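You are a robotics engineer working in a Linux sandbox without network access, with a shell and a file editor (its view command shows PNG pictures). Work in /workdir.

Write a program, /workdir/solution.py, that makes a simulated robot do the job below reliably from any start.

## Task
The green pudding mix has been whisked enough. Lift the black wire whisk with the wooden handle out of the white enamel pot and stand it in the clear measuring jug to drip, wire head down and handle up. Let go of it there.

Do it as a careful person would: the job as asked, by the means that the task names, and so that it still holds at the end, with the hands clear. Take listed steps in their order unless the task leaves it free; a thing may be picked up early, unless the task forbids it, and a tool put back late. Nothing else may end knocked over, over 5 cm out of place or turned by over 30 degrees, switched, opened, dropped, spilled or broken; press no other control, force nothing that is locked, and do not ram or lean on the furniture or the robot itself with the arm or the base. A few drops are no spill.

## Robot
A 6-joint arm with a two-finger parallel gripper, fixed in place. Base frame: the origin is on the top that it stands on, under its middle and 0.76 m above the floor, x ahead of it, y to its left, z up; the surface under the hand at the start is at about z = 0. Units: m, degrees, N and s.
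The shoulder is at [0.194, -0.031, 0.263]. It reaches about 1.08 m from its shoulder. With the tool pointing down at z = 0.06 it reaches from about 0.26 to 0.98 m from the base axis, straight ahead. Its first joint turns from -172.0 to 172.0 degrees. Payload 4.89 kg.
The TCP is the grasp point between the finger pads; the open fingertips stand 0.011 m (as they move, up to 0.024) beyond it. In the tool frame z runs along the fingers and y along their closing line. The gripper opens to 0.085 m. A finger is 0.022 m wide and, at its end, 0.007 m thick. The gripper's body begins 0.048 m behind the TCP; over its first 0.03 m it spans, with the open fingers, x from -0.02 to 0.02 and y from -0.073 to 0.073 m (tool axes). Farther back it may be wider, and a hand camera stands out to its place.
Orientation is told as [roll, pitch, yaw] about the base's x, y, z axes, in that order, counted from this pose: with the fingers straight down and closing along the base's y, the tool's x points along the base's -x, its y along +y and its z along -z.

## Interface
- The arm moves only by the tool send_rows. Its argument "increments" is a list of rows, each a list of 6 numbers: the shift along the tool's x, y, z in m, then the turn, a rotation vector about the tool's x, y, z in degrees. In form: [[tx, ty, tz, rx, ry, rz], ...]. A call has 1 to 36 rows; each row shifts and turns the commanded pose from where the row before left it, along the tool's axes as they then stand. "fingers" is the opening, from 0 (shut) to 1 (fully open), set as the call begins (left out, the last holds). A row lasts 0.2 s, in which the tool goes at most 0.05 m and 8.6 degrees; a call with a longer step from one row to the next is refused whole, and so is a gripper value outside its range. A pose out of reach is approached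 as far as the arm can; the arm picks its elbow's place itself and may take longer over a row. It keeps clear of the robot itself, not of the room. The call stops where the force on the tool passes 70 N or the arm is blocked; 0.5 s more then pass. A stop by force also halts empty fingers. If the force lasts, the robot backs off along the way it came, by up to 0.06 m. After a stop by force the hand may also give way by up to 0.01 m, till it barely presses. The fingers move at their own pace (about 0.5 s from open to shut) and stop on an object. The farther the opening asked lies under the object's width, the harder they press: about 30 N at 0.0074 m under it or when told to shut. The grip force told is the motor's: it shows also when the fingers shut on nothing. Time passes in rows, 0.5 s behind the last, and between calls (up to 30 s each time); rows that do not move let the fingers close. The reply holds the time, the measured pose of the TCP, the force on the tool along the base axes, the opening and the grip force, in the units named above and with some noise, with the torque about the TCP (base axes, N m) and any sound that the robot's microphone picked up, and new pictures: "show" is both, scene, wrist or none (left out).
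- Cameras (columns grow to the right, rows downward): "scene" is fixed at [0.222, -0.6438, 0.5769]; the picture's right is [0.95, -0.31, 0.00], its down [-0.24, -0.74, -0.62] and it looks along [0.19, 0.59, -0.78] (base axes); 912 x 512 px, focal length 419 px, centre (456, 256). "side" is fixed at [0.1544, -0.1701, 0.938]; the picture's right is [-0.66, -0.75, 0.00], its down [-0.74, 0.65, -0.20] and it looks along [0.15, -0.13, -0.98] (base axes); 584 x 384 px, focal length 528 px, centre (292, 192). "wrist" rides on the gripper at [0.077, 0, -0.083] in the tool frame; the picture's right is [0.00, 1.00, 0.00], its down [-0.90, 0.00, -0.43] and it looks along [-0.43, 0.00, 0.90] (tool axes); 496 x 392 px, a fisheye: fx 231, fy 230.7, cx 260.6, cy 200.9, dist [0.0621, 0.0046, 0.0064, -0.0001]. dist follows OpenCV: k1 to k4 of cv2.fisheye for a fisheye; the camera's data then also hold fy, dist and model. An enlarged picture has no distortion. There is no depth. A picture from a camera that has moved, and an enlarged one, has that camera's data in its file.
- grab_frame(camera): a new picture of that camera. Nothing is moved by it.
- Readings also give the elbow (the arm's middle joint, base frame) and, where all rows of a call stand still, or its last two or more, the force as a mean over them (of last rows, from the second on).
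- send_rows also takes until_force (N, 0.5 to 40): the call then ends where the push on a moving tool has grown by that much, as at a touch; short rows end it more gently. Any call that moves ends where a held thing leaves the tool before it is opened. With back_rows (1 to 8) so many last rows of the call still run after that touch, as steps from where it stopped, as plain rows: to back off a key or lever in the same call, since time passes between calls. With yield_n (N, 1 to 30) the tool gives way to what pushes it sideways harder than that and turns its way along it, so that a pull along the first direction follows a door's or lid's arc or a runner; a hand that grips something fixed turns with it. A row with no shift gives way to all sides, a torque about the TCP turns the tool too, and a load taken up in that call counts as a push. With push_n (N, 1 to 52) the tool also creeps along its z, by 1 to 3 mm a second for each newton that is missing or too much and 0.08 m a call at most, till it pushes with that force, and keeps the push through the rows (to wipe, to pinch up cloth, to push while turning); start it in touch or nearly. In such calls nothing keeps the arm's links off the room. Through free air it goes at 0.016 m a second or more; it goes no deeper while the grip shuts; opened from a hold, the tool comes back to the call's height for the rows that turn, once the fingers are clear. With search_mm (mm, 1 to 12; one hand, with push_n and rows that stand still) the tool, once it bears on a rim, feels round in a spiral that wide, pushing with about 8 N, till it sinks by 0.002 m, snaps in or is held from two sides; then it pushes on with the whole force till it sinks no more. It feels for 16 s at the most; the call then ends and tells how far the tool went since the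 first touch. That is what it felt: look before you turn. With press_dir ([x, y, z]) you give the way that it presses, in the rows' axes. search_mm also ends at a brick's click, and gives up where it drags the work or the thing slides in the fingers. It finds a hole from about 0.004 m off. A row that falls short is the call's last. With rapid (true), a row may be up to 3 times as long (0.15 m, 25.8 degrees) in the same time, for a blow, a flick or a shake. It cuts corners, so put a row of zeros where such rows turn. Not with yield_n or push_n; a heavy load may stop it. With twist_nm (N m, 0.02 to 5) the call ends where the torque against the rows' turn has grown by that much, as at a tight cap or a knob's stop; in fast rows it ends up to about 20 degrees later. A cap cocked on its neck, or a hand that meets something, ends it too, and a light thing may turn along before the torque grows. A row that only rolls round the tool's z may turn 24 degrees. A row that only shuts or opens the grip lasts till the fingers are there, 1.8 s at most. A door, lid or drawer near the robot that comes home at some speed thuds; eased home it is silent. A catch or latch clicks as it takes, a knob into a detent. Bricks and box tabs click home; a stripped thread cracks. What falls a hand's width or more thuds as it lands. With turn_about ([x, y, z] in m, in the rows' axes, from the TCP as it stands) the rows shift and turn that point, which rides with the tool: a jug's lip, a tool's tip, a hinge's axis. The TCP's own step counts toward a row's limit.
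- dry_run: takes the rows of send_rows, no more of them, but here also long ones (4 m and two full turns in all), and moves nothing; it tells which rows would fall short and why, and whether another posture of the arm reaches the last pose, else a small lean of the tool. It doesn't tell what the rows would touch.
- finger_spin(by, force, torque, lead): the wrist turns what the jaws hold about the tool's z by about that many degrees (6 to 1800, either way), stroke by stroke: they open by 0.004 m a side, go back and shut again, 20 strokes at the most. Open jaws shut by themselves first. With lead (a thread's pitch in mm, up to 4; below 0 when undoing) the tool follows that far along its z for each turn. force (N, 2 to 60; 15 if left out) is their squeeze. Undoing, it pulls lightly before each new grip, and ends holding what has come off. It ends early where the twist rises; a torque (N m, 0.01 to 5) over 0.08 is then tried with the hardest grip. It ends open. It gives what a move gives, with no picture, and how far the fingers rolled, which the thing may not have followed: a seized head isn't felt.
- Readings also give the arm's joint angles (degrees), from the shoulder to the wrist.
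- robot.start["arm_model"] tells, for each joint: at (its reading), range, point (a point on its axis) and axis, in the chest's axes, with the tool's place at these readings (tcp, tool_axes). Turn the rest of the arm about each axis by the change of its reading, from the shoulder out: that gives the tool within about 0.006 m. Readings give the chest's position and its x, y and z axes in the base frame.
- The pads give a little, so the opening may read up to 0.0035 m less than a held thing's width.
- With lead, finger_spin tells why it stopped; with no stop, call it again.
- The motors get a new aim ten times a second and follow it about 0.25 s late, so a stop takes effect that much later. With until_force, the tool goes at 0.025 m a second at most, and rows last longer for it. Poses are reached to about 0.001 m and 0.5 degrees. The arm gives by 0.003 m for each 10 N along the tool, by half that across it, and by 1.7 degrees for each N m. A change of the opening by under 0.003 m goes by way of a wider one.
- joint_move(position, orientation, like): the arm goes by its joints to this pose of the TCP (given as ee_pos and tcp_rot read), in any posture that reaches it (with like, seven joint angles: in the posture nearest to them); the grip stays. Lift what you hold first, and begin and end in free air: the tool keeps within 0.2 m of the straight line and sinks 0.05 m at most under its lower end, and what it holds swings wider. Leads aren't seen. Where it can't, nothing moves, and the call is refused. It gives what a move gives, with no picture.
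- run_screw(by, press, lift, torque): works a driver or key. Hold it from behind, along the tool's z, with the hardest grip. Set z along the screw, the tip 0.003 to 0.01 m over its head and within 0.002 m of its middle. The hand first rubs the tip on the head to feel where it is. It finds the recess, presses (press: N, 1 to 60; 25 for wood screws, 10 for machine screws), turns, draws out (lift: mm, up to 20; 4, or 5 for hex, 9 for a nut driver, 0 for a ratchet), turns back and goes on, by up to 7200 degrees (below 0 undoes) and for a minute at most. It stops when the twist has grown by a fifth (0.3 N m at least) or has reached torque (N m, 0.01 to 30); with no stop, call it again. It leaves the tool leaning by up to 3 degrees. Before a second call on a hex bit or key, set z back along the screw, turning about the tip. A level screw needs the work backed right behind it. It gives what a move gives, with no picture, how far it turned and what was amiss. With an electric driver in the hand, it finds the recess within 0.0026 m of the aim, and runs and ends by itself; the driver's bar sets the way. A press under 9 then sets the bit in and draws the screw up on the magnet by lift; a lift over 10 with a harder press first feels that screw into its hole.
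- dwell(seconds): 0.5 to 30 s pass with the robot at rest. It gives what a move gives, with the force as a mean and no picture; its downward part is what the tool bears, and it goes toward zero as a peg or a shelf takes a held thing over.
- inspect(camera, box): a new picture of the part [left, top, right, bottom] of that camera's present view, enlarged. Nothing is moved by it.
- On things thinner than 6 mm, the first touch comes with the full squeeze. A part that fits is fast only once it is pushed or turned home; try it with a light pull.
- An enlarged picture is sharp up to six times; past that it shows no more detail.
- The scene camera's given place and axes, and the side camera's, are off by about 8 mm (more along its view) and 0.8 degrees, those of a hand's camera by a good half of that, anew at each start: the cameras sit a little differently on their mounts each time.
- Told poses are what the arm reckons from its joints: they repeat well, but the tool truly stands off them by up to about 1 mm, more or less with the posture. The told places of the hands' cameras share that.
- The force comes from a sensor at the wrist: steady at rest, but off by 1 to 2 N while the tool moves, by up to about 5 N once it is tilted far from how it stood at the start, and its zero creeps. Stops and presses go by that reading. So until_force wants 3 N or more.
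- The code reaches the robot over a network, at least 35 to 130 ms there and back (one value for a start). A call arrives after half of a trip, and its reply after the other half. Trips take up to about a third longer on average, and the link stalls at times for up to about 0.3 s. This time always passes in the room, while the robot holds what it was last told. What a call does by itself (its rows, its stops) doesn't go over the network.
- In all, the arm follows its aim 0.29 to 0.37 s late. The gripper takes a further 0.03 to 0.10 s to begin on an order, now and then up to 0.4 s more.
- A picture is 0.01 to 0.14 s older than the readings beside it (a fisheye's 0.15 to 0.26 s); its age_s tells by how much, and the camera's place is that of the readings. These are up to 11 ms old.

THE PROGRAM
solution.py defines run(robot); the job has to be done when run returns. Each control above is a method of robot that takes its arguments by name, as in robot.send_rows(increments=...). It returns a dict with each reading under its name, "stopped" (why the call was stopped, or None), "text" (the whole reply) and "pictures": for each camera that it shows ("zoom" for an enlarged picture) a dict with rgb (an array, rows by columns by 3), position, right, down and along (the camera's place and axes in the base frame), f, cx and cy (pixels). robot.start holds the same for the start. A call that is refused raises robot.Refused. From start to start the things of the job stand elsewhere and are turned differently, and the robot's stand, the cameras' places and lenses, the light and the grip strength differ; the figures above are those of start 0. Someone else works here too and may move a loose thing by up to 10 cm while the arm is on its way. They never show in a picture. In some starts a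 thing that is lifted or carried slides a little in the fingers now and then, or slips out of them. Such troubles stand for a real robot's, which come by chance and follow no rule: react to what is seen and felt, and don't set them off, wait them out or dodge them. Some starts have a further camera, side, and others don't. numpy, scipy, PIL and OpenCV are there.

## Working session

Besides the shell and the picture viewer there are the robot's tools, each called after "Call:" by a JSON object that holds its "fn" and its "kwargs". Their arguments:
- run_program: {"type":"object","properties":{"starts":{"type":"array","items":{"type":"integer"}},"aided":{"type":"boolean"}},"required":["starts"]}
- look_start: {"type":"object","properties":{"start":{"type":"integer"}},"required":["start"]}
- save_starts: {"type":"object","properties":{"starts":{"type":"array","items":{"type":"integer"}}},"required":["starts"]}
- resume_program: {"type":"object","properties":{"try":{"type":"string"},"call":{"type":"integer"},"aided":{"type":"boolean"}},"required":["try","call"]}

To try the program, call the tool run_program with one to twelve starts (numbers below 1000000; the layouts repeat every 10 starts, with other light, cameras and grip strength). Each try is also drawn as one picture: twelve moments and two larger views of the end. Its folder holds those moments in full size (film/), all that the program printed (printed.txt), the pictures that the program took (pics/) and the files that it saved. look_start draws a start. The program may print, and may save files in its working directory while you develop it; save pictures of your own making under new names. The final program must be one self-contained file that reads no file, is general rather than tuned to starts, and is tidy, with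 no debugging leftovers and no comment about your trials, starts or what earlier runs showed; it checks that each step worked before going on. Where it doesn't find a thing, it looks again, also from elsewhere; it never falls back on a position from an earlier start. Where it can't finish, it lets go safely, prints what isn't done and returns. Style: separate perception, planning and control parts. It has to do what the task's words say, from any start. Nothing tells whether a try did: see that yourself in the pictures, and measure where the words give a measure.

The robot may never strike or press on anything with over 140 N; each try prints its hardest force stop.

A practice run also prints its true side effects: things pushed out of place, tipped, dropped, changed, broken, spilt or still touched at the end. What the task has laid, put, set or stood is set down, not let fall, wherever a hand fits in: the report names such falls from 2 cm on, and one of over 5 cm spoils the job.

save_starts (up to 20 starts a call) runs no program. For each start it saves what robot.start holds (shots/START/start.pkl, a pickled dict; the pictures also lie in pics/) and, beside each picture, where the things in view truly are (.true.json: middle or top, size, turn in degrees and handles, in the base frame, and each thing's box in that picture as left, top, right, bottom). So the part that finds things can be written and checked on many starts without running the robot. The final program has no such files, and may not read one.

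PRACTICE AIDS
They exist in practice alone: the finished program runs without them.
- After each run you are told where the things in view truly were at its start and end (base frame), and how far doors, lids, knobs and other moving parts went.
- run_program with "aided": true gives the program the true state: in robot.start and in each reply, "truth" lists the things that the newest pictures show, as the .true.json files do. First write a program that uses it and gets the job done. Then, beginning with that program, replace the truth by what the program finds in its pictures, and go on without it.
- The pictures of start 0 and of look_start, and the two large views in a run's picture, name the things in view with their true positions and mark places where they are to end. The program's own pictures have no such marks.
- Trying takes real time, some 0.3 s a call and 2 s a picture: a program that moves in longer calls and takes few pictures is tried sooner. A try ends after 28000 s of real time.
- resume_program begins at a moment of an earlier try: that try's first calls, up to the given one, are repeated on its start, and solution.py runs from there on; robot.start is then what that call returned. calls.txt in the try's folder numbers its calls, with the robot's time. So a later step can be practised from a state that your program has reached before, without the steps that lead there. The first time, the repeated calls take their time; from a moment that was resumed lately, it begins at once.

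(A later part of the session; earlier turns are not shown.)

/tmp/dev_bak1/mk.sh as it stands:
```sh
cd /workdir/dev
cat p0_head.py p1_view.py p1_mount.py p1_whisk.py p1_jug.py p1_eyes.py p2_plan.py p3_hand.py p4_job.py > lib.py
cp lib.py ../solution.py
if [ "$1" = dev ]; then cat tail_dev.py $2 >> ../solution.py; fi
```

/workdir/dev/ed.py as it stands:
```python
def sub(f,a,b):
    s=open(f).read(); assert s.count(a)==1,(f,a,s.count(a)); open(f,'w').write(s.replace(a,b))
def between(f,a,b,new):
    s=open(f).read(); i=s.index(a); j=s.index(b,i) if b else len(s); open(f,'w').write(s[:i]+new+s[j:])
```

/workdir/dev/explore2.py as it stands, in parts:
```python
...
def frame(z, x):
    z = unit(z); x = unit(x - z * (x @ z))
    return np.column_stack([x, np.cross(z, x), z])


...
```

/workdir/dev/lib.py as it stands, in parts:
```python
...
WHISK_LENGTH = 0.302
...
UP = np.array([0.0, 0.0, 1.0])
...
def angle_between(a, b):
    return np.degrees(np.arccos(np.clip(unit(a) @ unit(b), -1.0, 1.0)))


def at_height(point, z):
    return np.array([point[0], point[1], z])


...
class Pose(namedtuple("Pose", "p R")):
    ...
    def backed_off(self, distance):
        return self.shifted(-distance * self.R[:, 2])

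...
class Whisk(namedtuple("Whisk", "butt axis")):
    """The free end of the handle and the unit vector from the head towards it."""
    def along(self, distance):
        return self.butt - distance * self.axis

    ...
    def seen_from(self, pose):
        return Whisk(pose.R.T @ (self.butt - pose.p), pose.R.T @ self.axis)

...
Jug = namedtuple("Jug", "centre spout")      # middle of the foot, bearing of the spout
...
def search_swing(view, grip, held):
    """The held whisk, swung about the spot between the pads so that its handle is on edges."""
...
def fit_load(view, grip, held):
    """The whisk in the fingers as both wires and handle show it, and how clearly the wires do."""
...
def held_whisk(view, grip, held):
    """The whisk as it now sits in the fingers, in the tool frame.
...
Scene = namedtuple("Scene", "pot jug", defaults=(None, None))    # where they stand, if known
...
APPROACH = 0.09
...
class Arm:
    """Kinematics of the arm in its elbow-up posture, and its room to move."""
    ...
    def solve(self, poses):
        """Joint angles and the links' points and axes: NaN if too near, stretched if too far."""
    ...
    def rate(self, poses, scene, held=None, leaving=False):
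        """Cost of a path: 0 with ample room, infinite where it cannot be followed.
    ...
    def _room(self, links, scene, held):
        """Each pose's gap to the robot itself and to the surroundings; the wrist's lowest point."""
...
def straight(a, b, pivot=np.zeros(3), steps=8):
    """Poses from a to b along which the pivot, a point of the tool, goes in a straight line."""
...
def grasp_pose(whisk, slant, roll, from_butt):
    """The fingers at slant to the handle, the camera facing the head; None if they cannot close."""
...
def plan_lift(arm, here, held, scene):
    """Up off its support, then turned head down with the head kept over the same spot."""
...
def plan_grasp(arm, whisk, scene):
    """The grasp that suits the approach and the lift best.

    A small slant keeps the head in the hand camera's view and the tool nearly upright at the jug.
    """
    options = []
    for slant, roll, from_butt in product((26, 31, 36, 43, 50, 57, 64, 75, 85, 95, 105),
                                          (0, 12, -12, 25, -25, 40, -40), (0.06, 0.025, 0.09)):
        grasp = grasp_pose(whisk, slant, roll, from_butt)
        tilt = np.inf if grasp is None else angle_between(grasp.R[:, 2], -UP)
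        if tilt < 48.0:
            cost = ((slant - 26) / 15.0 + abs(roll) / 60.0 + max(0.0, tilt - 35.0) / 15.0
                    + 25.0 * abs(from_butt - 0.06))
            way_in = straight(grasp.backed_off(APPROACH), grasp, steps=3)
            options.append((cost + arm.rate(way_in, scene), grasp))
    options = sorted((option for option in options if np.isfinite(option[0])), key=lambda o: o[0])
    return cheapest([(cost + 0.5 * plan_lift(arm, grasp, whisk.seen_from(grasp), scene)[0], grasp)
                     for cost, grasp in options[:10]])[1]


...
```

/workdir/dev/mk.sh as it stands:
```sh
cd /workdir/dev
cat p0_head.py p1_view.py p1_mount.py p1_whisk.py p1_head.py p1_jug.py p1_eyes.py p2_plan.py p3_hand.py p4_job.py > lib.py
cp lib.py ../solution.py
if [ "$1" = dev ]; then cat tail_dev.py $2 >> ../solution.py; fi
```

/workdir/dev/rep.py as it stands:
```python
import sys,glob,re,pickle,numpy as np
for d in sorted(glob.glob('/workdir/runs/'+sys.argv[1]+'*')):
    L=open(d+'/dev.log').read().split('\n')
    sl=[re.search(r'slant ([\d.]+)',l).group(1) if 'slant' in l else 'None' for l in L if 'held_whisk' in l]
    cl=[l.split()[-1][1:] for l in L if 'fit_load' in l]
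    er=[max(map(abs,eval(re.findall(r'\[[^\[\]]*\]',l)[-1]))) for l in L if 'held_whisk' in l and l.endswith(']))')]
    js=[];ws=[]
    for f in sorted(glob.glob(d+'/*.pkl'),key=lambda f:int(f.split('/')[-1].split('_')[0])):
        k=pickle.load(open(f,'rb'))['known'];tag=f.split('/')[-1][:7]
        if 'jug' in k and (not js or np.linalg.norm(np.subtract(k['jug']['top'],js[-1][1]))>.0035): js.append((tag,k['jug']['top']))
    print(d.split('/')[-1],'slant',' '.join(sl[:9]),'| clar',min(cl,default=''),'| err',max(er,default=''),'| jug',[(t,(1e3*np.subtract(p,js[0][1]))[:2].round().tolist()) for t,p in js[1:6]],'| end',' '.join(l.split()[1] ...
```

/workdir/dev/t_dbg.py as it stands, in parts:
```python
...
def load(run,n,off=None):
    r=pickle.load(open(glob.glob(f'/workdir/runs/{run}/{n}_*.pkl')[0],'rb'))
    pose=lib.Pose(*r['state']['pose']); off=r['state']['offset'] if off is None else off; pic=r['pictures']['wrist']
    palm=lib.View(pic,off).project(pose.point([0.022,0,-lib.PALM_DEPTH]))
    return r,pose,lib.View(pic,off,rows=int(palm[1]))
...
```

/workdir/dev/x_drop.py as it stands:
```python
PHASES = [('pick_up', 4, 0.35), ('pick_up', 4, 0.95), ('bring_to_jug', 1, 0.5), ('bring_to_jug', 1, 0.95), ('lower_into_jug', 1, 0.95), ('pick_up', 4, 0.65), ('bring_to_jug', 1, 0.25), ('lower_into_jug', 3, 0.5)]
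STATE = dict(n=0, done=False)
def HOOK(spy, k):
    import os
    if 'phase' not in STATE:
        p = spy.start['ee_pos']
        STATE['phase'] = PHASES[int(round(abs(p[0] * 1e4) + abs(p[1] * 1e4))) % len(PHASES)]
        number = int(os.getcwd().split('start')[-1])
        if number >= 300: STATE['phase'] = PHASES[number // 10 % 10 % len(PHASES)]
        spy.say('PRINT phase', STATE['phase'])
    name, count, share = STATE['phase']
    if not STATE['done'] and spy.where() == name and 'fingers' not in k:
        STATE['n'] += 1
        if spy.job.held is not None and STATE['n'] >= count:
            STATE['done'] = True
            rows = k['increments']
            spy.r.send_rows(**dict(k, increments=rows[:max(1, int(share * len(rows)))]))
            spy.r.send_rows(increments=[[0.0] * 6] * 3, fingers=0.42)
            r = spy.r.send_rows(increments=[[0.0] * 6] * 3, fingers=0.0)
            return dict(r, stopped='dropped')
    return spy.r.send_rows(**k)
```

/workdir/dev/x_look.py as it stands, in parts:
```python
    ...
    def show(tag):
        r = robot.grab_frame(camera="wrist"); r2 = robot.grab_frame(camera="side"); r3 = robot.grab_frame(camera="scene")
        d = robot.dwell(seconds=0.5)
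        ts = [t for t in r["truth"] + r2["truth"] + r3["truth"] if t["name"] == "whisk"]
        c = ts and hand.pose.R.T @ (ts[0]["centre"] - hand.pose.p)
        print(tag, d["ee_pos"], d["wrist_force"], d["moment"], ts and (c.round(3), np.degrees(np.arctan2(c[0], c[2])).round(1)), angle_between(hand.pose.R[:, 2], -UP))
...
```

```bash
cd /workdir/dev; cat > e8.py <<'E'
from ed import *
between('p1_head.py','def held_whisk',None,'''def held_whisk(view, grip, held):
    """The whisk as it now sits in the fingers, in the tool frame.

    The wires tell it exactly, where enough of them show. The handle alone tells a swing roughly,
    but a slide out of the fingers looks like a swing towards the camera.
    """
    rough = search_swing(view, grip, held)
    for guess in (held, rough):
        whisk, clarity = fit_load(view, grip, guess)
        if clarity > 0.11:
            return whisk.seen_from(grip)
    return held if -6.0 < rough.slant - held.slant < 20.0 else rough


''')
E
tail -c 300 p1_head.py | cat -A | tail -5; python3 e8.py; sh mk.sh; cat > t_gr.py <<'E'
import pickle,glob,lib,numpy as np
from lib import *
for run in ('029_start1302','029_start1304','029_start1324','029_start1305','029_start1307'):
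    st=pickle.load(open(f'/workdir/runs/{run}/00_start.pkl','rb')); arm=Arm(st)
    s=pickle.load(open(glob.glob(f'/workdir/runs/{run}/*pick_up_wrist.pkl')[0],'rb'))['state']
    f=sorted(glob.glob(f'/workdir/runs/{run}/*pick_up_wrist.pkl'))[0]; s=pickle.load(open(f,'rb'))['state']
    w=Whisk(*s['whisk']); scene=Scene(at_height(w.along(.75*WHISK_LENGTH),0),Jug(*s['jug']))
    print(run)
    for slant in (26,31,36,39,43,50):
        o=[]
        for roll,fb in product((0,12,-12,25,-25,40,-40),(0.06,0.025,0.09)):
            g=grasp_pose(w,slant,roll,fb); tilt=angle_between(g.R[:,2],-UP)
            if tilt<48:
                r=arm.rate(straight(g.backed_off(APPROACH),g,steps=3),scene)
                o.append(((slant-26)/15+abs(roll)/60+max(0,tilt-35)/15+25*abs(fb-.06)+r,r,roll,fb,g))
        c,r,roll,fb,g=min(o,key=lambda x:x[0])
        q,links=arm.solve(straight(g.backed_off(APPROACH),g,steps=3)); body,sur,low=arm._room(links,scene,None)
        print('  ',slant,'cost %.2f rate %.2f'%(c,r),roll,fb,'lift %.2f'%(plan_lift(arm,g,w.seen_from(g),scene)[0] if np.isfinite(c) else np.inf),'body %.3f sur %.3f low %.3f'%(body.min(),sur.min(),low),q[0].round())
E
python3 t_gr.py
```

```text
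    rough = search_swing(view, grip, held)$
    whisk, clarity = fit_load(view, grip, rough)$
    if clarity > 0.1:$
        return whisk.seen_from(grip)$
    return rough if abs(rough.slant - held.slant) > 6.0 else held$
029_start1302
   26 cost 8.01 rate 6.49 40 0.06 lift 3.63 body 0.007 sur 0.012 low 0.152 [ 30.  16. 161. 221. 112. 149.]
   31 cost 3.91 rate 2.87 25 0.06 lift 1.67 body 0.020 sur 0.025 low 0.189 [ 24.   1. 158. 196. 103. 159.]
   36 cost 1.50 rate 0.63 12 0.06 lift 0.65 body 0.041 sur 0.042 low 0.220 [ 16.  -9. 155. 177.  94. 165.]
   39 cost 1.22 rate 0.16 12 0.06 lift 0.32 body 0.058 sur 0.044 low 0.231 [ 17.  -9. 152. 171.  95. 166.]
   43 cost 1.45 rate 0.32 0 0.06 lift 0.57 body 0.066 sur 0.056 low 0.252 [  9. -13. 149. 159.  85. 167.]
   50 cost 1.97 rate 0.37 0 0.06 lift 0.57 body 0.075 sur 0.063 low 0.275 [ 10.  -9. 142. 149.  87. 169.]
029_start1304
   26 cost 5.26 rate 4.33 25 0.06 lift 3.75 body 0.006 sur 0.040 low 0.178 [-104.    7.  157.  205.   76.  130.]
   31 cost 3.57 rate 2.57 25 0.06 lift 2.42 body 0.017 sur 0.053 low 0.194 [-99.   3. 153. 195.  83. 133.]
   36 cost 2.37 rate 1.28 25 0.06 lift 1.28 body 0.028 sur 0.062 low 0.209 [-95.   2. 149. 186.  89. 136.]
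   39 cost 2.02 rate 0.74 25 0.06 lift 0.74 body 0.033 sur 0.067 low 0.218 [-92.   2. 147. 181.  92. 138.]
   43 cost 1.71 rate 0.16 25 0.06 lift 0.16 body 0.040 sur 0.068 low 0.229 [-90.   2. 143. 174.  96. 141.]
   50 cost 1.86 rate 0.06 12 0.06 lift 0.06 body 0.043 sur 0.064 low 0.269 [-93.   1. 134. 154.  92. 148.]
029_start1324
   26 cost 5.46 rate 4.51 25 0.06 lift 3.87 body 0.005 sur 0.035 low 0.176 [-105.    7.  158.  206.   75.  129.]
   31 cost 3.74 rate 2.72 25 0.06 lift 2.54 body 0.016 sur 0.052 low 0.192 [-100.    4.  154.  196.   82.  133.]
   36 cost 2.48 rate 1.39 25 0.06 lift 1.39 body 0.027 sur 0.063 low 0.207 [-95.   2. 150. 187.  89. 136.]
   39 cost 2.11 rate 0.83 25 0.06 lift 0.83 body 0.033 sur 0.069 low 0.216 [-93.   2. 147. 182.  92. 138.]
   43 cost 1.79 rate 0.24 25 0.06 lift 0.24 body 0.039 sur 0.068 low 0.227 [-90.   2. 144. 175.  96. 141.]
   50 cost 1.87 rate 0.07 12 0.06 lift 0.07 body 0.042 sur 0.064 low 0.268 [-93.   1. 134. 154.  91. 148.]
029_start1305
   26 cost 2.83 rate 2.29 12 0.06 lift 2.09 body 0.022 sur 0.045 low 0.190 [-98.  16. 137. 191.  76. 145.]
   31 cost 1.87 rate 1.32 12 0.06 lift 1.21 body 0.028 sur 0.064 low 0.209 [-96.  14. 133. 182.  80. 146.]
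   36 cost 1.32 rate 0.46 12 0.06 lift 0.42 body 0.033 sur 0.070 low 0.227 [-93.  14. 129. 173.  84. 147.]
   39 cost 1.30 rate 0.23 12 0.06 lift 0.21 body 0.036 sur 0.069 low 0.237 [-92.  14. 126. 168.  86. 148.]
   43 cost 1.46 rate 0.12 12 0.06 lift 0.12 body 0.040 sur 0.067 low 0.250 [-91.  14. 123. 161.  89. 150.]
   50 cost 1.82 rate 0.02 12 0.06 lift 0.03 body 0.046 sur 0.064 low 0.269 [-88.  16. 116. 150.  93. 152.]
029_start1307
   26 cost 3.81 rate 2.95 25 0.06 lift 2.57 body 0.021 sur 0.026 low 0.184 [-100.    4.  158.  202.   79.  133.]
   31 cost 2.47 rate 1.54 25 0.06 lift 1.45 body 0.031 sur 0.035 low 0.200 [-95.   1. 154. 192.  86. 136.]
   36 cost 1.69 rate 0.60 25 0.06 lift 0.60 body 0.040 sur 0.044 low 0.216 [-90.  -1. 150. 183.  92. 140.]
   39 cost 1.50 rate 0.22 25 0.06 lift 0.22 body 0.045 sur 0.049 low 0.224 [-88.  -1. 147. 178.  95. 142.]
   43 cost 1.51 rate 0.17 12 0.06 lift 0.01 body 0.038 sur 0.063 low 0.256 [-93.  -3. 141. 162.  88. 147.]
   50 cost 1.73 rate 0.13 0 0.06 lift 0.00 body 0.040 sur 0.064 low 0.288 [-96.  -1. 133. 144.  83. 152.]
```

```bash
cd /workdir/dev; python3 - <<'E'
from ed import *
sub('p2_plan.py',"product((26, 31, 36, 43, 50, 57, 64, 75, 85, 95, 105),","product((26, 31, 35, 39, 43, 50, 57, 64, 75, 85, 95, 105),")
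sub('p2_plan.py',"""            cost = ((slant - 26) / 15.0 + abs(roll) / 60.0 + max(0.0, tilt - 35.0) / 15.0
                    + 25.0 * abs(from_butt - 0.06))
""","""            cost = ((slant - 26) / 15.0 + 0.5 * (slant > 43) + abs(roll) / 60.0
                    + max(0.0, tilt - 35.0) / 15.0 + 25.0 * abs(from_butt - 0.06))
""")
E
cat p1_head.py | tail -16 | cat -A | tail -4; head -3 p1_jug.py | cat -A; sh mk.sh dev; awk 'length>100' lib.py
```

```text
            return whisk.seen_from(grip)$
    return held if -6.0 < rough.slant - held.slant < 20.0 else rough$
$
$
$
$
class LevelPicture:$
```

```bash
cd /workdir/dev; python3 - <<'E'
s=open('p1_head.py').read().rstrip('\n')+'\n'; open('p1_head.py','w').write(s)
E
sh mk.sh dev; python3 -c "
s=open('lib.py').read(); print(s.count('\n\n\n\n'))"
```

```text
0
```

Call:
{"fn": "run_program", "kwargs": {"starts": [648154,1404,1414,1424,1434,1402,1412,1405,1415,1407,1417,1427], "aided": true}}

```text
start 648154: the program ran to its end; ended at 107 s after 56 calls; force stops 0; side effects: none; picture: runs/032_start648154/film.png
truly, at the start (base frame, m): whisk middle [0.199, -0.579, 0.083], turned 113.0 degrees; jug top [0.079, -0.286, 0.004], turned -8.0 degrees; spoon middle [0.397, -0.522, 0.009], turned 138.0 degrees; measuring jug middle [0.094, -0.288, 0.073], turned -8.0 degrees; enamel pot middle [0.248, -0.634, 0.046], turned 135.0 degrees
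truly, at the end (base frame, m): whisk middle [0.081, -0.245, 0.147], turned 87.0 degrees; jug top [0.079, -0.286, 0.004], turned -8.0 degrees; measuring jug middle [0.094, -0.288, 0.073], turned -8.0 degrees
truly, parts that move: kitchen scale tare button slides from 0 (shut) to 2 (open) mm: -0 at the start, -0 to -0 on the way, -0 at the end
Done: the whisk stands in the jug, head down, and the hand is clear.

start 1404: the program ran to its end; ended at 111 s after 58 calls; force stops 0; side effects: none; picture: runs/032_start1404/film.png
truly, at the start (base frame, m): whisk middle [0.199, -0.579, 0.083], turned 113.0 degrees; jug top [0.079, -0.286, 0.004], turned -8.0 degrees; spoon middle [0.397, -0.522, 0.009], turned 138.0 degrees; enamel pot middle [0.248, -0.634, 0.046], turned 135.0 degrees; measuring jug middle [0.094, -0.288, 0.073], turned -8.0 degrees
truly, at the end (base frame, m): whisk middle [0.075, -0.247, 0.14], turned 95.0 degrees; jug top [0.079, -0.286, 0.004], turned -8.0 degrees; measuring jug middle [0.094, -0.288, 0.073], turned -8.0 degrees
truly, parts that move: kitchen scale tare button slides from 0 (shut) to 2 (open) mm: -0 at the start, -0 to -0 on the way, -0 at the end
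Done: the whisk stands in the jug, head down, and the hand is clear.

start 1414: the program ran to its end; ended at 108 s after 58 calls; force stops 0; side effects: none; picture: runs/032_start1414/film.png
truly, at the start (base frame, m): whisk middle [0.199, -0.579, 0.083], turned 113.0 degrees; jug top [0.079, -0.286, 0.004], turned -8.0 degrees; measuring jug middle [0.094, -0.288, 0.073], turned -8.0 degrees; red pudding cup middle [-0.184, -0.625, 0.023], turned 169.0 degrees; orange pudding cup middle [-0.12, -0.694, 0.023], turned 152.0 degrees; lid middle [-0.364, -0.583, 0.201], turned 135.0 degrees; enamel pot middle [0.248, -0.634, 0.046], turned 135.0 degrees; yellow pudding cup middle [-0.051, -0.758, 0.023], turned 135.0 degrees; dial middle [-0.322, -0.435, 0.048], turned to 0.0 degrees (shut 0.0, open 355.0); lid middle [-0.354, -0.29, 0.194], turned 110.0 degrees; kitchen timer middle [-0.322, -0.435, 0.017], turned 135.0 degrees; long life milk carton middle [-0.364, -0.583, 0.102], turned 135.0 degrees; white pudding cup middle [-0.202, -0.748, 0.023], turned -157.0 degrees; lid middle [0.011, -0.859, 0.087], turned 147.0 degrees; purple pudding cup middle [-0.272, -0.684, 0.023], turned -140.0 degrees
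truly, at the end (base frame, m): whisk middle [0.067, -0.249, 0.136], turned 109.0 degrees; jug top [0.079, -0.286, 0.004], turned -8.0 degrees; measuring jug middle [0.094, -0.288, 0.073], turned -8.0 degrees
truly, parts that move: dial turns from 0 (shut) to 355 (open) degrees: 0 at the start, 0 to 0 on the way, 0 at the end
Done: the whisk stands in the jug, head down, and the hand is clear.

start 1424: the program ran to its end; ended at 110 s after 56 calls; force stops 0; side effects: none; picture: runs/032_start1424/film.png
truly, at the start (base frame, m): whisk middle [0.199, -0.579, 0.083], turned 113.0 degrees; jug top [0.079, -0.286, 0.004], turned -8.0 degrees; enamel pot middle [0.248, -0.634, 0.046], turned 135.0 degrees; spoon middle [0.397, -0.522, 0.009], turned 138.0 degrees; measuring jug middle [0.094, -0.288, 0.073], turned -8.0 degrees
truly, at the end (base frame, m): whisk middle [0.079, -0.247, 0.14], turned 94.0 degrees; jug top [0.079, -0.286, 0.004], turned -8.0 degrees; measuring jug middle [0.094, -0.288, 0.073], turned -8.0 degrees
truly, parts that move: kitchen scale tare button slides from 0 (shut) to 2 (open) mm: -0 at the start, -0 to -0 on the way, -0 at the end
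Done: the whisk stands in the jug, head down, and the hand is clear.

start 1434: the program ran to its end; ended at 107 s after 57 calls; force stops 0; side effects: none; picture: runs/032_start1434/film.png
truly, at the start (base frame, m): whisk middle [0.199, -0.579, 0.083], turned 113.0 degrees; jug top [0.079, -0.286, 0.004], turned -8.0 degrees; spoon middle [0.397, -0.522, 0.009], turned 138.0 degrees
truly, at the end (base frame, m): whisk middle [0.067, -0.249, 0.136], turned 109.0 degrees; jug top [0.079, -0.286, 0.004], turned -8.0 degrees; measuring jug middle [0.094, -0.288, 0.073], turned -8.0 degrees
Done: the whisk stands in the jug, head down, and the hand is clear.

start 1402: the program ran to its end; ended at 92 s after 54 calls; force stops 0; side effects: none; picture: runs/032_start1402/film.png
truly, at the start (base frame, m): whisk middle [0.517, 0.261, 0.083], turned -157.0 degrees; jug top [0.265, 0.301, 0.004], turned -135.0 degrees; enamel pot middle [0.572, 0.311, 0.046], turned -135.0 degrees; lid middle [0.859, 0.011, 0.087], turned -123.0 degrees; yellow pudding cup middle [0.758, -0.051, 0.023], turned -135.0 degrees; measuring jug middle [0.255, 0.29, 0.073], turned -135.0 degrees; spoon middle [0.46, 0.46, 0.009], turned -132.0 degrees; pandan essence bottle middle [0.859, 0.011, 0.045], turned -123.0 degrees; orange pudding cup middle [0.694, -0.12, 0.023], turned -118.0 degrees; agar box flap middle [0.937, 0.138, 0.075], turned to -0.0 degrees (shut 0.0, open 150.0); box of agar powder middle [0.939, 0.136, 0.038], turned -135.0 degrees; red pudding cup middle [0.625, -0.184, 0.023], turned -101.0 degrees
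truly, at the end (base frame, m): whisk middle [0.268, 0.262, 0.141], turned -87.0 degrees; jug top [0.265, 0.301, 0.004], turned -135.0 degrees; measuring jug middle [0.255, 0.291, 0.073], turned -135.0 degrees; enamel pot middle [0.572, 0.311, 0.046], turned -135.0 degrees
truly, parts that move: agar box flap turns from 0 (shut) to 150 (open) degrees: -0 at the start, -0 to -0 on the way, -0 at the end
Done: the whisk stands in the jug, head down, and the hand is clear.

start 1412: the program ran to its end; ended at 93 s after 52 calls; force stops 0; side effects: none; picture: runs/032_start1412/film.png
truly, at the start (base frame, m): whisk middle [0.517, 0.261, 0.083], turned -157.0 degrees; jug top [0.265, 0.301, 0.004], turned -135.0 degrees; lid middle [0.859, 0.011, 0.087], turned -123.0 degrees; yellow pudding cup middle [0.758, -0.051, 0.023], turned -135.0 degrees; orange pudding cup middle [0.694, -0.12, 0.023], turned -118.0 degrees; pandan essence bottle middle [0.859, 0.011, 0.045], turned -123.0 degrees; red pudding cup middle [0.625, -0.184, 0.023], turned -101.0 degrees; enamel pot middle [0.572, 0.311, 0.046], turned -135.0 degrees; blue pudding cup middle [0.817, -0.138, 0.023], turned -84.0 degrees; agar box flap middle [0.931, -0.068, 0.092], turned to 110.0 degrees (shut 0.0, open 150.0); agar box flap middle [0.937, 0.138, 0.075], turned to -0.0 degrees (shut 0.0, open 150.0); white pudding cup middle [0.748, -0.202, 0.023], turned -67.0 degrees; empty agar box middle [0.916, -0.053, 0.038], turned -135.0 degrees; box of agar powder middle [0.939, 0.136, 0.038], turned -135.0 degrees; lid middle [0.979, 0.011, 0.064], turned -135.0 degrees; purple pudding cup middle [0.685, -0.271, 0.023], turned -50.0 degrees
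truly, at the end (base frame, m): whisk middle [0.266, 0.262, 0.14], turned -86.0 degrees; jug top [0.265, 0.301, 0.004], turned -135.0 degrees; measuring jug middle [0.255, 0.291, 0.073], turned -135.0 degrees; enamel pot middle [0.572, 0.311, 0.046], turned -135.0 degrees
truly, parts that move: agar box flap turns from 0 (shut) to 150 (open) degrees: 110 at the start, 110 to 110 on the way, 110 at the end; agar box flap turns from 0 (shut) to 150 (open) degrees: -0 at the start, -0 to -0 on the way, -0 at the end
Done: the whisk stands in the jug, head down, and the hand is clear.

start 1405: the program ran to its end; ended at 97 s after 55 calls; force stops 0; side effects: none; picture: runs/032_start1405/film.png
truly, at the start (base frame, m): whisk middle [0.234, -0.695, 0.083], turned 113.0 degrees; jug top [0.129, -0.337, 0.004], turned -130.0 degrees; spoon middle [0.433, -0.638, 0.009], turned 138.0 degrees
truly, at the end (base frame, m): whisk middle [0.093, -0.328, 0.136], turned 169.0 degrees; jug top [0.13, -0.337, 0.004], turned -130.0 degrees; measuring jug middle [0.121, -0.349, 0.073], turned -130.0 degrees
truly, parts that move: agar box flap turns from 0 (shut) to 150 (open) degrees: -0 at the start, -0 to -0 on the way, -0 at the end; agar box flap turns from 0 (shut) to 150 (open) degrees: -0 at the start, -0 to -0 on the way, -0 at the end; agar box flap turns from 0 (shut) to 150 (open) degrees: 110 at the start, 110 to 110 on the way, 110 at the end
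Done: the whisk stands in the jug, head down, and the hand is clear.

start 1415: the program ran to its end; ended at 94 s after 55 calls; force stops 0; side effects: none; picture: runs/032_start1415/film.png
truly, at the start (base frame, m): whisk middle [0.234, -0.695, 0.083], turned 113.0 degrees; jug top [0.129, -0.337, 0.004], turned -130.0 degrees; measuring jug middle [0.12, -0.348, 0.073], turned -130.0 degrees; enamel pot middle [0.284, -0.75, 0.046], turned 135.0 degrees; yellow pudding cup middle [-0.051, -0.758, 0.023], turned 135.0 degrees; lid middle [0.011, -0.859, 0.087], turned 147.0 degrees; orange pudding cup middle [-0.12, -0.694, 0.023], turned 152.0 degrees; red pudding cup middle [-0.184, -0.625, 0.023], turned 169.0 degrees; pandan essence bottle middle [0.011, -0.859, 0.045], turned 147.0 degrees; spoon middle [0.433, -0.638, 0.009], turned 138.0 degrees; agar box flap middle [0.138, -0.937, 0.075], turned to -0.0 degrees (shut 0.0, open 150.0); blue pudding cup middle [-0.139, -0.817, 0.023], turned -174.0 degrees; white pudding cup middle [-0.202, -0.748, 0.023], turned -157.0 degrees; agar box flap middle [-0.068, -0.931, 0.092], turned to 110.0 degrees (shut 0.0, open 150.0); box of agar powder middle [0.136, -0.939, 0.038], turned 135.0 degrees; empty agar box middle [-0.053, -0.916, 0.038], turned 135.0 degrees
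truly, at the end (base frame, m): whisk middle [0.091, -0.343, 0.136], turned -173.0 degrees; jug top [0.129, -0.337, 0.004], turned -130.0 degrees; measuring jug middle [0.12, -0.349, 0.073], turned -130.0 degrees
truly, parts that move: agar box flap turns from 0 (shut) to 150 (open) degrees: -0 at the start, -0 to -0 on the way, -0 at the end; agar box flap turns from 0 (shut) to 150 (open) degrees: 110 at the start, 110 to 110 on the way, 110 at the end; agar box flap turns from 0 (shut) to 150 (open) degrees: -0 at the start, -0 to -0 on the way, -0 at the end
Done: the whisk stands in the jug, head down, and the hand is clear.

start 1407: the program ran to its end; ended at 95 s after 57 calls; force stops 0; side effects: none; picture: runs/032_start1407/film.png
truly, at the start (base frame, m): whisk middle [0.219, -0.559, 0.083], turned 113.0 degrees; jug top [0.141, -0.285, 0.004], turned -131.0 degrees; spoon middle [0.417, -0.502, 0.009], turned 138.0 degrees
truly, at the end (base frame, m): whisk middle [0.103, -0.273, 0.14], turned 163.0 degrees; jug top [0.141, -0.285, 0.004], turned -131.0 degrees; measuring jug middle [0.131, -0.296, 0.073], turned -131.0 degrees
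truly, parts that move: kitchen scale tare button slides from 0 (shut) to 2 (open) mm: -0 at the start, -0 to -0 on the way, -0 at the end
Done: the whisk stands in the jug, head down, and the hand is clear.

start 1417: the program ran to its end; ended at 94 s after 55 calls; force stops 0; side effects: none; picture: runs/032_start1417/film.png
truly, at the start (base frame, m): whisk middle [0.219, -0.559, 0.083], turned 113.0 degrees; jug top [0.141, -0.285, 0.004], turned -131.0 degrees; spoon middle [0.417, -0.502, 0.009], turned 138.0 degrees; enamel pot middle [0.268, -0.615, 0.046], turned 135.0 degrees; measuring jug middle [0.131, -0.296, 0.073], turned -131.0 degrees
truly, at the end (base frame, m): whisk middle [0.103, -0.273, 0.14], turned 163.0 degrees; jug top [0.141, -0.285, 0.004], turned -131.0 degrees; measuring jug middle [0.131, -0.296, 0.073], turned -131.0 degrees
Done: the whisk stands in the jug, head down, and the hand is clear.

start 1427: the program ran to its end; ended at 95 s after 55 calls; force stops 0; side effects: none; picture: runs/032_start1427/film.png
truly, at the start (base frame, m): whisk middle [0.219, -0.559, 0.083], turned 113.0 degrees; jug top [0.141, -0.285, 0.004], turned -131.0 degrees; enamel pot middle [0.268, -0.615, 0.046], turned 135.0 degrees; spoon middle [0.417, -0.502, 0.009], turned 138.0 degrees; measuring jug middle [0.131, -0.296, 0.073], turned -131.0 degrees; yellow pudding cup middle [-0.051, -0.758, 0.023], turned 135.0 degrees; lid middle [0.011, -0.859, 0.087], turned 147.0 degrees; pandan essence bottle middle [0.011, -0.859, 0.045], turned 147.0 degrees; orange pudding cup middle [-0.12, -0.694, 0.023], turned 152.0 degrees; agar box flap middle [0.138, -0.937, 0.075], turned to -0.0 degrees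 (shut 0.0, open 150.0)
truly, at the end (base frame, m): whisk middle [0.103, -0.275, 0.141], turned 164.0 degrees; jug top [0.141, -0.285, 0.004], turned -131.0 degrees; measuring jug middle [0.131, -0.296, 0.073], turned -131.0 degrees
truly, parts that move: agar box flap turns from 0 (shut) to 150 (open) degrees: -0 at the start, -0 to -0 on the way, -0 at the end; kitchen scale tare button slides from 0 (shut) to 2 (open) mm: -0 at the start, -0 to -0 on the way, -0 at the end
Done: the whisk stands in the jug, head down, and the hand is clear.
```

```bash
cd /workdir; python3 dev/rep.py 032; for d in runs/032_*; do echo -n "$d: "; grep held_whisk $d/dev.log | sed -E 's/.*held_whisk [0-9.]+s \((\[[^]]*\]).*/\1/' | tr '\n' ' '; echo; done
```

```text
032_start1402 slant 36.6 36.6 36.6 36.7 36.7 | clar .17 | err 2.6 | jug [] | end s23.1/.95 t23.0/.52 t23.0/.64 s61.0/.87 []
032_start1404 slant 41.7 41.9 41.9 41.9 41.7 | clar .04 | err 3.3 | jug [] | end s24.2/.94 t24.2/.96 t24.3/.95 s62.2/.94 []
032_start1405 slant 37.6 37.7 37.7 37.7 37.5 | clar .11 | err 3.1 | jug [] | end s24.1/.95 t24.0/.00 t24.0/.86 s58.3/.66 []
032_start1407 slant 41.2 41.2 41.2 41.1 41.0 | clar .14 | err 3.6 | jug [] | end s24.0/.91 t23.9/.83 t23.9/.69 s60.7/.84 []
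032_start1412 slant 37.9 37.6 37.8 37.9 37.0 | clar .13 | err 5.6 | jug [] | end s23.7/.94 t23.5/.76 t23.5/.64 s61.4/.87 []
032_start1414 slant 41.7 41.6 41.7 41.4 41.2 | clar .17 | err 3.7 | jug [] | end s24.1/.91 t24.0/.00 t24.2/.93 s58.9/.93 []
032_start1415 slant 37.6 37.7 37.9 37.6 37.7 | clar .14 | err 3.2 | jug [] | end s24.2/.95 t24.0/.96 t24.1/.82 s59.6/.79 []
032_start1417 slant 41.2 41.0 41.0 40.8 40.8 | clar .15 | err 2.8 | jug [] | end s23.7/.85 t23.5/.81 t23.6/.70 s61.6/.83 []
032_start1424 slant 42.7 41.8 41.8 41.6 41.3 | clar .01 | err 3.8 | jug [] | end s24.3/.94 t24.2/.98 t24.4/.91 s61.0/.83 []
032_start1427 slant 39.8 39.9 37.8 37.5 37.5 | clar .13 | err 4.1 | jug [] | end s24.1/.91 t23.9/.80 t24.0/.88 s60.7/.77 []
032_start1434 slant 41.8 41.7 41.7 42.0 42.0 | clar .02 | err 2.7 | jug [] | end s24.0/.94 t23.8/.98 t24.0/.94 s58.3/.87 []
032_start648154 slant 38.5 36.2 36.2 36.0 36.1 | clar .05 | err 2.9 | jug [] | end s24.1/.94 t24.0/.00 t24.1/.93 s68.3/.95 []
runs/032_start1402: [-20.7, 0.0, -35.2] [-20.5, 0.1, -35.5] [-20.4, -0.5, -35.8] [-20.5, -0.7, -35.2] [-20.6, -0.4, -34.9] 
runs/032_start1404: [-25.1, -0.7, -28.9] [-25.1, -0.7, -27.9] [-25.1, -0.7, -27.9] [-25.4, -0.8, -27.9] [-25.0, -0.7, -29.1] 
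runs/032_start1405: [-22.0, -0.1, -30.0] [-21.9, -0.2, -29.6] [-21.9, -0.2, -29.6] [-22.1, -0.1, -29.4] [-21.9, -0.3, -30.1] 
runs/032_start1407: [-24.1, -0.5, -29.4] [-24.3, -0.5, -28.5] [-24.1, -1.3, -28.2] [-23.7, -0.9, -29.1] [-24.0, -0.6, -29.7] 
runs/032_start1412: [-22.8, -0.2, -29.5] [-21.8, -0.1, -32.3] [-22.4, -0.4, -31.1] [-22.4, -0.4, -29.8] [-18.1, -0.1, -32.3] 
runs/032_start1414: [-23.2, 0.1, -30.0] [-23.5, 0.4, -30.3] [-23.8, 0.1, -29.7] [-23.1, 0.2, -30.6] [-22.9, 0.6, -32.1] 
runs/032_start1415: [-22.2, -0.6, -31.1] [-22.4, -0.9, -30.4] [-22.9, -1.2, -28.5] [-22.1, -1.5, -30.0] [-22.2, -1.6, -29.6] 
runs/032_start1417: [-24.4, 0.2, -30.7] [-24.0, -0.2, -31.9] [-23.8, -0.7, -31.8] [-23.2, -0.4, -32.3] [-24.0, -0.3, -32.2] 
runs/032_start1424: [-26.7, -0.1, -29.0] [-26.5, 0.1, -27.6] [-26.5, 0.1, -27.6] [-25.9, 0.1, -29.0] [-25.3, 0.1, -29.7] 
runs/032_start1427: [-22.8, 0.1, -28.3] [-23.0, 0.4, -27.9] [-16.1, -0.4, -29.2] [-15.3, -0.3, -31.3] [-15.3, -0.4, -31.7] 
runs/032_start1434: [-24.8, -0.4, -30.3] [-25.2, -0.5, -30.1] [-25.2, -0.5, -30.1] [-25.3, -0.3, -28.0] [-25.3, -0.2, -28.7] 
runs/032_start648154: [-21.5, 0.1, -33.4] [-18.6, -0.1, -33.9] [-18.6, -0.1, -33.9] [-18.1, -0.1, -34.8] [-18.1, -0.0, -34.9] 
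```

```bash
cd /workdir; mkdir -p dev/bak7; cp dev/p*.py dev/bak7/; sh dev/mk.sh dev x_drop.py
```

```text
(no output)
```

Call:
{"fn": "run_program", "kwargs": {"starts": [1154,1500,1511,1522,1533,1545,1556,1567,1578,1529], "aided": true}}

```text
start 1154: the program ran to its end; ended at 287 s after 152 calls; force stops 0; side effects: none; picture: runs/033_start1154/film.png
truly, at the start (base frame, m): whisk middle [0.199, -0.579, 0.083], turned 113.0 degrees; jug top [0.079, -0.286, 0.004], turned -8.0 degrees; spoon middle [0.397, -0.522, 0.009], turned 138.0 degrees
truly, at the end (base frame, m): whisk middle [0.096, -0.264, 0.136], turned 91.0 degrees; jug top [0.099, -0.302, 0.004], turned -7.0 degrees; measuring jug middle [0.113, -0.304, 0.073], turned -7.0 degrees
truly, parts that move: agar box flap turns from 0 (shut) to 150 (open) degrees: -0 at the start, -0 to -0 on the way, -0 at the end
Setback: the whisk is not in the fingers.
Setback: the arm cannot get at the handle.
Setback: the arm cannot get at the handle.
Setback: the grip did not suit the jug, so the whisk is back in the pot.
Done: the whisk stands in the jug, head down, and the hand is clear.

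start 1500: the program ran to its end; ended at 140 s after 85 calls; force stops 0; side effects: none; picture: runs/033_start1500/film.png
truly, at the start (base frame, m): whisk middle [0.326, -0.075, 0.083], turned -112.0 degrees; jug top [0.242, -0.437, 0.004], turned -94.0 degrees; measuring jug middle [0.241, -0.452, 0.073], turned -94.0 degrees; orange pudding cup middle [0.576, -0.294, 0.023], turned -73.0 degrees; yellow pudding cup middle [0.572, -0.2, 0.023], turned -90.0 degrees; red pudding cup middle [0.572, -0.388, 0.023], turned -56.0 degrees; lid middle [0.6, -0.085, 0.087], turned -78.0 degrees; enamel pot middle [0.33, -0.001, 0.046], turned -90.0 degrees; pandan essence bottle middle [0.6, -0.085, 0.045], turned -78.0 degrees; white pudding cup middle [0.672, -0.314, 0.023], turned -22.0 degrees; blue pudding cup middle [0.676, -0.22, 0.023], turned -39.0 degrees; lid middle [0.67, -0.545, 0.201], turned -90.0 degrees; purple pudding cup middle [0.676, -0.408, 0.023], turned -5.0 degrees; agar box flap middle [0.706, -0.09, 0.092], turned to 110.0 degrees (shut 0.0, open 150.0); agar box flap middle [0.565, 0.06, 0.075], turned to -0.0 degrees (shut 0.0, open 150.0); spoon middle [0.145, 0.025, 0.009], turned -87.0 degrees
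truly, at the end (base frame, m): whisk middle [0.205, -0.448, 0.133], turned -156.0 degrees; jug top [0.242, -0.437, 0.004], turned -94.0 degrees; measuring jug middle [0.241, -0.452, 0.073], turned -94.0 degrees
truly, parts that move: agar box flap turns from 0 (shut) to 150 (open) degrees: 110 at the start, 110 to 110 on the way, 110 at the end; agar box flap turns from 0 (shut) to 150 (open) degrees: -0 at the start, -0 to -0 on the way, -0 at the end; agar box flap turns from 0 (shut) to 150 (open) degrees: -0 at the start, -0 to -0 on the way, -0 at the end; kitchen scale tare button slides from 0 (shut) to 2 (open) mm: -0 at the start, -0 to -0 on the way, -0 at the end; dial turns from 0 (shut) to 355 (open) degrees: 0 at the start, 0 to 0 on the way, 0 at the end
Setback: the whisk is not in the fingers.
Done: the whisk stands in the jug, head down, and the hand is clear.

start 1511: the program ran to its end; ended at 208 s after 117 calls; force stops 0; side effects: none; picture: runs/033_start1511/film.png
truly, at the start (base frame, m): whisk middle [0.532, 0.245, 0.083], turned -157.0 degrees; jug top [0.281, 0.285, 0.004], turned -135.0 degrees; measuring jug middle [0.27, 0.275, 0.073], turned -135.0 degrees; enamel pot middle [0.588, 0.295, 0.046], turned -135.0 degrees; spoon middle [0.475, 0.444, 0.009], turned -132.0 degrees
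truly, at the end (base frame, m): whisk middle [0.277, 0.245, 0.133], turned -93.0 degrees; jug top [0.281, 0.285, 0.004], turned -135.0 degrees; measuring jug middle [0.27, 0.275, 0.073], turned -135.0 degrees; enamel pot middle [0.588, 0.295, 0.046], turned -135.0 degrees
truly, parts that move: dial turns from 0 (shut) to 355 (open) degrees: 0 at the start, 0 to 0 on the way, 0 at the end; agar box flap turns from 0 (shut) to 150 (open) degrees: -0 at the start, -0 to -0 on the way, -0 at the end
Setback: the whisk is not in the fingers.
Setback: the grip did not suit the jug, so the whisk is back in the pot.
Done: the whisk stands in the jug, head down, and the hand is clear.

start 1522: the program ran to its end; ended at 296 s after 160 calls; force stops 0; side effects: none; picture: runs/033_start1522/film.png
truly, at the start (base frame, m): whisk middle [0.517, 0.261, 0.083], turned -157.0 degrees; jug top [0.265, 0.301, 0.004], turned -135.0 degrees; enamel pot middle [0.572, 0.311, 0.046], turned -135.0 degrees; spoon middle [0.46, 0.46, 0.009], turned -132.0 degrees; measuring jug middle [0.255, 0.29, 0.073], turned -135.0 degrees; agar box flap middle [0.937, 0.138, 0.075], turned to -0.0 degrees (shut 0.0, open 150.0)
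truly, at the end (base frame, m): whisk middle [0.277, 0.265, 0.135], turned -74.0 degrees; jug top [0.265, 0.301, 0.004], turned -135.0 degrees; measuring jug middle [0.255, 0.291, 0.073], turned -135.0 degrees; enamel pot middle [0.572, 0.311, 0.046], turned -135.0 degrees
truly, parts that move: agar box flap turns from 0 (shut) to 150 (open) degrees: -0 at the start, -0 to -0 on the way, -0 at the end; dial turns from 0 (shut) to 355 (open) degrees: 0 at the start, 0 to 0 on the way, 0 at the end; agar box flap turns from 0 (shut) to 150 (open) degrees: -0 at the start, -0 to -0 on the way, -0 at the end; agar box flap turns from 0 (shut) to 150 (open) degrees: 110 at the start, 110 to 110 on the way, 110 at the end
Setback: the whisk is not in the fingers.
Setback: the grip did not suit the jug, so the whisk is back in the pot.
Setback: the grip did not suit the jug, so the whisk is back in the pot.
Done: the whisk stands in the jug, head down, and the hand is clear.

start 1533: the program ran to its end; ended at 200 s after 119 calls; force stops 0; side effects: none; picture: runs/033_start1533/film.png
truly, at the start (base frame, m): whisk middle [0.448, 0.013, 0.083], turned -67.0 degrees; jug top [0.577, -0.215, 0.004], turned -131.0 degrees; enamel pot middle [0.399, 0.068, 0.046], turned -45.0 degrees; measuring jug middle [0.567, -0.226, 0.073], turned -131.0 degrees; red pudding cup middle [0.679, 0.13, 0.023], turned -11.0 degrees; orange pudding cup middle [0.615, 0.199, 0.023], turned -28.0 degrees; spoon middle [0.25, -0.045, 0.009], turned -42.0 degrees; yellow pudding cup middle [0.546, 0.263, 0.023], turned -45.0 degrees; lid middle [0.859, 0.088, 0.201], turned -45.0 degrees; dial middle [0.817, -0.06, 0.048], turned to 0.0 degrees (shut 0.0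, open 355.0); white pudding cup middle [0.697, 0.253, 0.023], turned 23.0 degrees; kitchen timer middle [0.817, -0.06, 0.017], turned -45.0 degrees; purple pudding cup middle [0.767, 0.19, 0.023], turned 40.0 degrees; lid middle [0.484, 0.364, 0.087], turned -33.0 degrees; long life milk carton middle [0.859, 0.088, 0.102], turned -45.0 degrees; lid middle [0.849, -0.205, 0.194], turned -70.0 degrees
truly, at the end (base frame, m): whisk middle [0.576, -0.255, 0.138], turned -89.0 degrees; jug top [0.578, -0.215, 0.004], turned -128.0 degrees; measuring jug middle [0.569, -0.227, 0.073], turned -128.0 degrees; lid middle [0.849, -0.205, 0.194], turned -70.0 degrees; kitchen scale middle [0.689, -0.35, 0.009], turned -45.0 degrees
truly, parts that move: dial turns from 0 (shut) to 355 (open) degrees: 0 at the start, 0 to 0 on the way, 0 at the end; kitchen scale tare button slides from 0 (shut) to 2 (open) mm: -0 at the start, -0 to -0 on the way, -0 at the end
Setback: the whisk is not in the fingers.
Setback: the grip did not suit the jug, so the whisk is back in the pot.
Done: the whisk stands in the jug, head down, and the hand is clear.

start 1545: the program ran to its end; ended at 84 s after 50 calls; force stops 0; side effects: none; picture: runs/033_start1545/film.png
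truly, at the start (base frame, m): whisk middle [0.234, -0.695, 0.083], turned 113.0 degrees; jug top [0.129, -0.337, 0.004], turned -130.0 degrees; spoon middle [0.433, -0.638, 0.009], turned 138.0 degrees; enamel pot middle [0.284, -0.75, 0.046], turned 135.0 degrees; measuring jug middle [0.12, -0.348, 0.073], turned -130.0 degrees
truly, at the end (base frame, m): whisk middle [0.17, -0.347, 0.133], turned -12.0 degrees; jug top [0.131, -0.337, 0.004], turned -130.0 degrees; measuring jug middle [0.121, -0.349, 0.073], turned -130.0 degrees
truly, parts that move: agar box flap turns from 0 (shut) to 150 (open) degrees: -0 at the start, -0 to -0 on the way, -0 at the end
Setback: the whisk is not in the fingers.
Done: the whisk stands in the jug, head down, and the hand is clear.

start 1556: the program ran to its end; ended at 225 s after 125 calls; force stops 0; side effects: none; picture: runs/033_start1556/film.png
truly, at the start (base frame, m): whisk middle [0.672, 0.211, 0.083], turned -157.0 degrees; jug top [0.43, 0.007, 0.004], turned 145.0 degrees; measuring jug middle [0.418, 0.015, 0.073], turned 145.0 degrees; red pudding cup middle [0.625, -0.184, 0.023], turned -101.0 degrees; orange pudding cup middle [0.694, -0.12, 0.023], turned -118.0 degrees; lid middle [0.583, -0.364, 0.201], turned -135.0 degrees; yellow pudding cup middle [0.758, -0.051, 0.023], turned -135.0 degrees; lid middle [0.859, 0.011, 0.087], turned -123.0 degrees; white pudding cup middle [0.748, -0.202, 0.023], turned -67.0 degrees; long life milk carton middle [0.583, -0.364, 0.102], turned -135.0 degrees; purple pudding cup middle [0.685, -0.271, 0.023], turned -50.0 degrees; dial middle [0.435, -0.322, 0.048], turned to 0.0 degrees (shut 0.0, open 355.0); blue pudding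 cup middle [0.817, -0.138, 0.023], turned -84.0 degrees; pandan essence bottle middle [0.859, 0.011, 0.045], turned -123.0 degrees; kitchen timer middle [0.435, -0.322, 0.017], turned -135.0 degrees; lid middle [0.29, -0.353, 0.194], turned -160.0 degrees
truly, at the end (base frame, m): whisk middle [0.392, -0.001, 0.141], turned -167.0 degrees; jug top [0.43, 0.007, 0.004], turned 145.0 degrees; measuring jug middle [0.418, 0.016, 0.073], turned 145.0 degrees
truly, parts that move: dial turns from 0 (shut) to 355 (open) degrees: 0 at the start, 0 to 0 on the way, 0 at the end; agar box flap turns from 0 (shut) to 150 (open) degrees: -0 at the start, -0 to -0 on the way, -0 at the end; agar box flap turns from 0 (shut) to 150 (open) degrees: -0 at the start, -0 to -0 on the way, -0 at the end; agar box flap turns from 0 (shut) to 150 (open) degrees: 110 at the start, 110 to 110 on the way, 110 at the end
Setback: the whisk is not in the fingers.
Setback: the grip did not suit the jug, so the whisk is back in the pot.
Done: the whisk stands in the jug, head down, and the hand is clear.

start 1567: the program ran to its end; ended at 168 s after 114 calls; force stops 0; side effects: whisk was dropped, not set down; picture: runs/033_start1567/film.png
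truly, at the start (base frame, m): whisk middle [0.219, -0.559, 0.083], turned 113.0 degrees; jug top [0.141, -0.285, 0.004], turned -131.0 degrees; lid middle [0.011, -0.859, 0.087], turned 147.0 degrees; agar box flap middle [-0.068, -0.931, 0.092], turned to 110.0 degrees (shut 0.0, open 150.0); blue pudding cup middle [-0.139, -0.817, 0.023], turned -174.0 degrees; yellow pudding cup middle [-0.051, -0.758, 0.023], turned 135.0 degrees; orange pudding cup middle [-0.12, -0.694, 0.023], turned 152.0 degrees; white pudding cup middle [-0.202, -0.748, 0.023], turned -157.0 degrees; pandan essence bottle middle [0.011, -0.859, 0.045], turned 147.0 degrees; empty agar box middle [-0.053, -0.916, 0.038], turned 135.0 degrees; red pudding cup middle [-0.184, -0.625, 0.023], turned 169.0 degrees; purple pudding cup middle [-0.272, -0.684, 0.023], turned -140.0 degrees; lid middle [0.011, -0.979, 0.064], turned 135.0 degrees; lid middle [-0.364, -0.583, 0.201], turned 135.0 degrees; salt jar middle [0.011, -0.979, 0.034], turned 135.0 degrees; long life milk carton middle [-0.364, -0.583, 0.102], turned 135.0 degrees
truly, at the end (base frame, m): whisk middle [0.18, -0.499, 0.099], turned 115.0 degrees; jug top [0.141, -0.285, 0.004], turned -131.0 degrees; measuring jug middle [0.131, -0.296, 0.073], turned -131.0 degrees; spoon middle [0.417, -0.502, 0.009], turned 138.0 degrees; enamel pot middle [0.268, -0.615, 0.046], turned 135.0 degrees
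truly, parts that move: agar box flap turns from 0 (shut) to 150 (open) degrees: 110 at the start, 110 to 110 on the way, 110 at the end; agar box flap turns from 0 (shut) to 150 (open) degrees: -0 at the start, -0 to -0 on the way, -0 at the end; agar box flap turns from 0 (shut) to 150 (open) degrees: 110 at the start, 110 to 110 on the way, 110 at the end
Setback: the whisk is not in the fingers.
Setback: the arm cannot get at the handle.
Setback: the arm cannot get at the handle.
Setback: the arm cannot get at the handle.
Setback: the arm cannot get at the handle.
Setback: the arm cannot get at the handle.
Setback: the arm cannot get at the handle.
Not done: the whisk has not been stood in the jug.

start 1578: the program ran to its end; ended at 93 s after 56 calls; force stops 0; side effects: none; picture: runs/033_start1578/film.png
truly, at the start (base frame, m): whisk middle [0.499, 0.279, 0.083], turned -157.0 degrees; jug top [0.296, 0.133, 0.004], turned -126.0 degrees; spoon middle [0.442, 0.477, 0.009], turned -132.0 degrees; measuring jug middle [0.287, 0.121, 0.073], turned -126.0 degrees; enamel pot middle [0.554, 0.328, 0.046], turned -135.0 degrees
truly, at the end (base frame, m): whisk middle [0.284, 0.17, 0.133], turned 111.0 degrees; jug top [0.296, 0.133, 0.004], turned -126.0 degrees; measuring jug middle [0.287, 0.121, 0.073], turned -126.0 degrees
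Setback: the whisk is not in the fingers.
Done: the whisk stands in the jug, head down, and the hand is clear.

start 1529: the program ran to its end; ended at 147 s after 91 calls; force stops 0; side effects: none; picture: runs/033_start1529/film.png
truly, at the start (base frame, m): whisk middle [0.15, 0.383, 0.083], turned -22.0 degrees; jug top [0.52, 0.192, 0.004], turned -119.0 degrees; enamel pot middle [0.076, 0.387, 0.046], turned 0.0 degrees; lid middle [0.085, 0.6, 0.087], turned 12.0 degrees; yellow pudding cup middle [0.2, 0.572, 0.023], turned 0.0 degrees; pandan essence bottle middle [0.085, 0.6, 0.045], turned 12.0 degrees; orange pudding cup middle [0.294, 0.576, 0.023], turned 17.0 degrees; spoon middle [0.05, 0.202, 0.009], turned 3.0 degrees; agar box flap middle [-0.06, 0.565, 0.075], turned to -0.0 degrees (shut 0.0, open 150.0); agar box flap middle [0.09, 0.706, 0.092], turned to 110.0 degrees (shut 0.0, open 150.0); box of agar powder middle [-0.06, 0.568, 0.038], turned 0.0 degrees; red pudding cup middle [0.388, 0.572, 0.023], turned 34.0 degrees; blue pudding cup middle [0.22, 0.676, 0.023], turned 51.0 degrees; empty agar box middle [0.09, 0.685, 0.038], turned 0.0 degrees; lid middle [0.0, 0.685, 0.064], turned 0.0 degrees; white pudding cup middle [0.314, 0.672, 0.023], turned 68.0 degrees
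truly, at the end (base frame, m): whisk middle [0.559, 0.187, 0.14], turned -13.0 degrees; jug top [0.52, 0.192, 0.004], turned -119.0 degrees; measuring jug middle [0.513, 0.179, 0.073], turned -119.0 degrees
truly, parts that move: agar box flap turns from 0 (shut) to 150 (open) degrees: -0 at the start, -0 to -0 on the way, -0 at the end; agar box flap turns from 0 (shut) to 150 (open) degrees: 110 at the start, 110 to 110 on the way, 110 at the end; kitchen scale tare button slides from 0 (shut) to 2 (open) mm: -0 at the start, -0 to -0 on the way, -0 at the end; dial turns from 0 (shut) to 355 (open) degrees: 0 at the start, 0 to 0 on the way, 0 at the end; agar box flap turns from 0 (shut) to 150 (open) degrees: -0 at the start, -0 to -0 on the way, -0 at the end
Setback: the whisk is not in the fingers.
Done: the whisk stands in the jug, head down, and the hand is clear.
```

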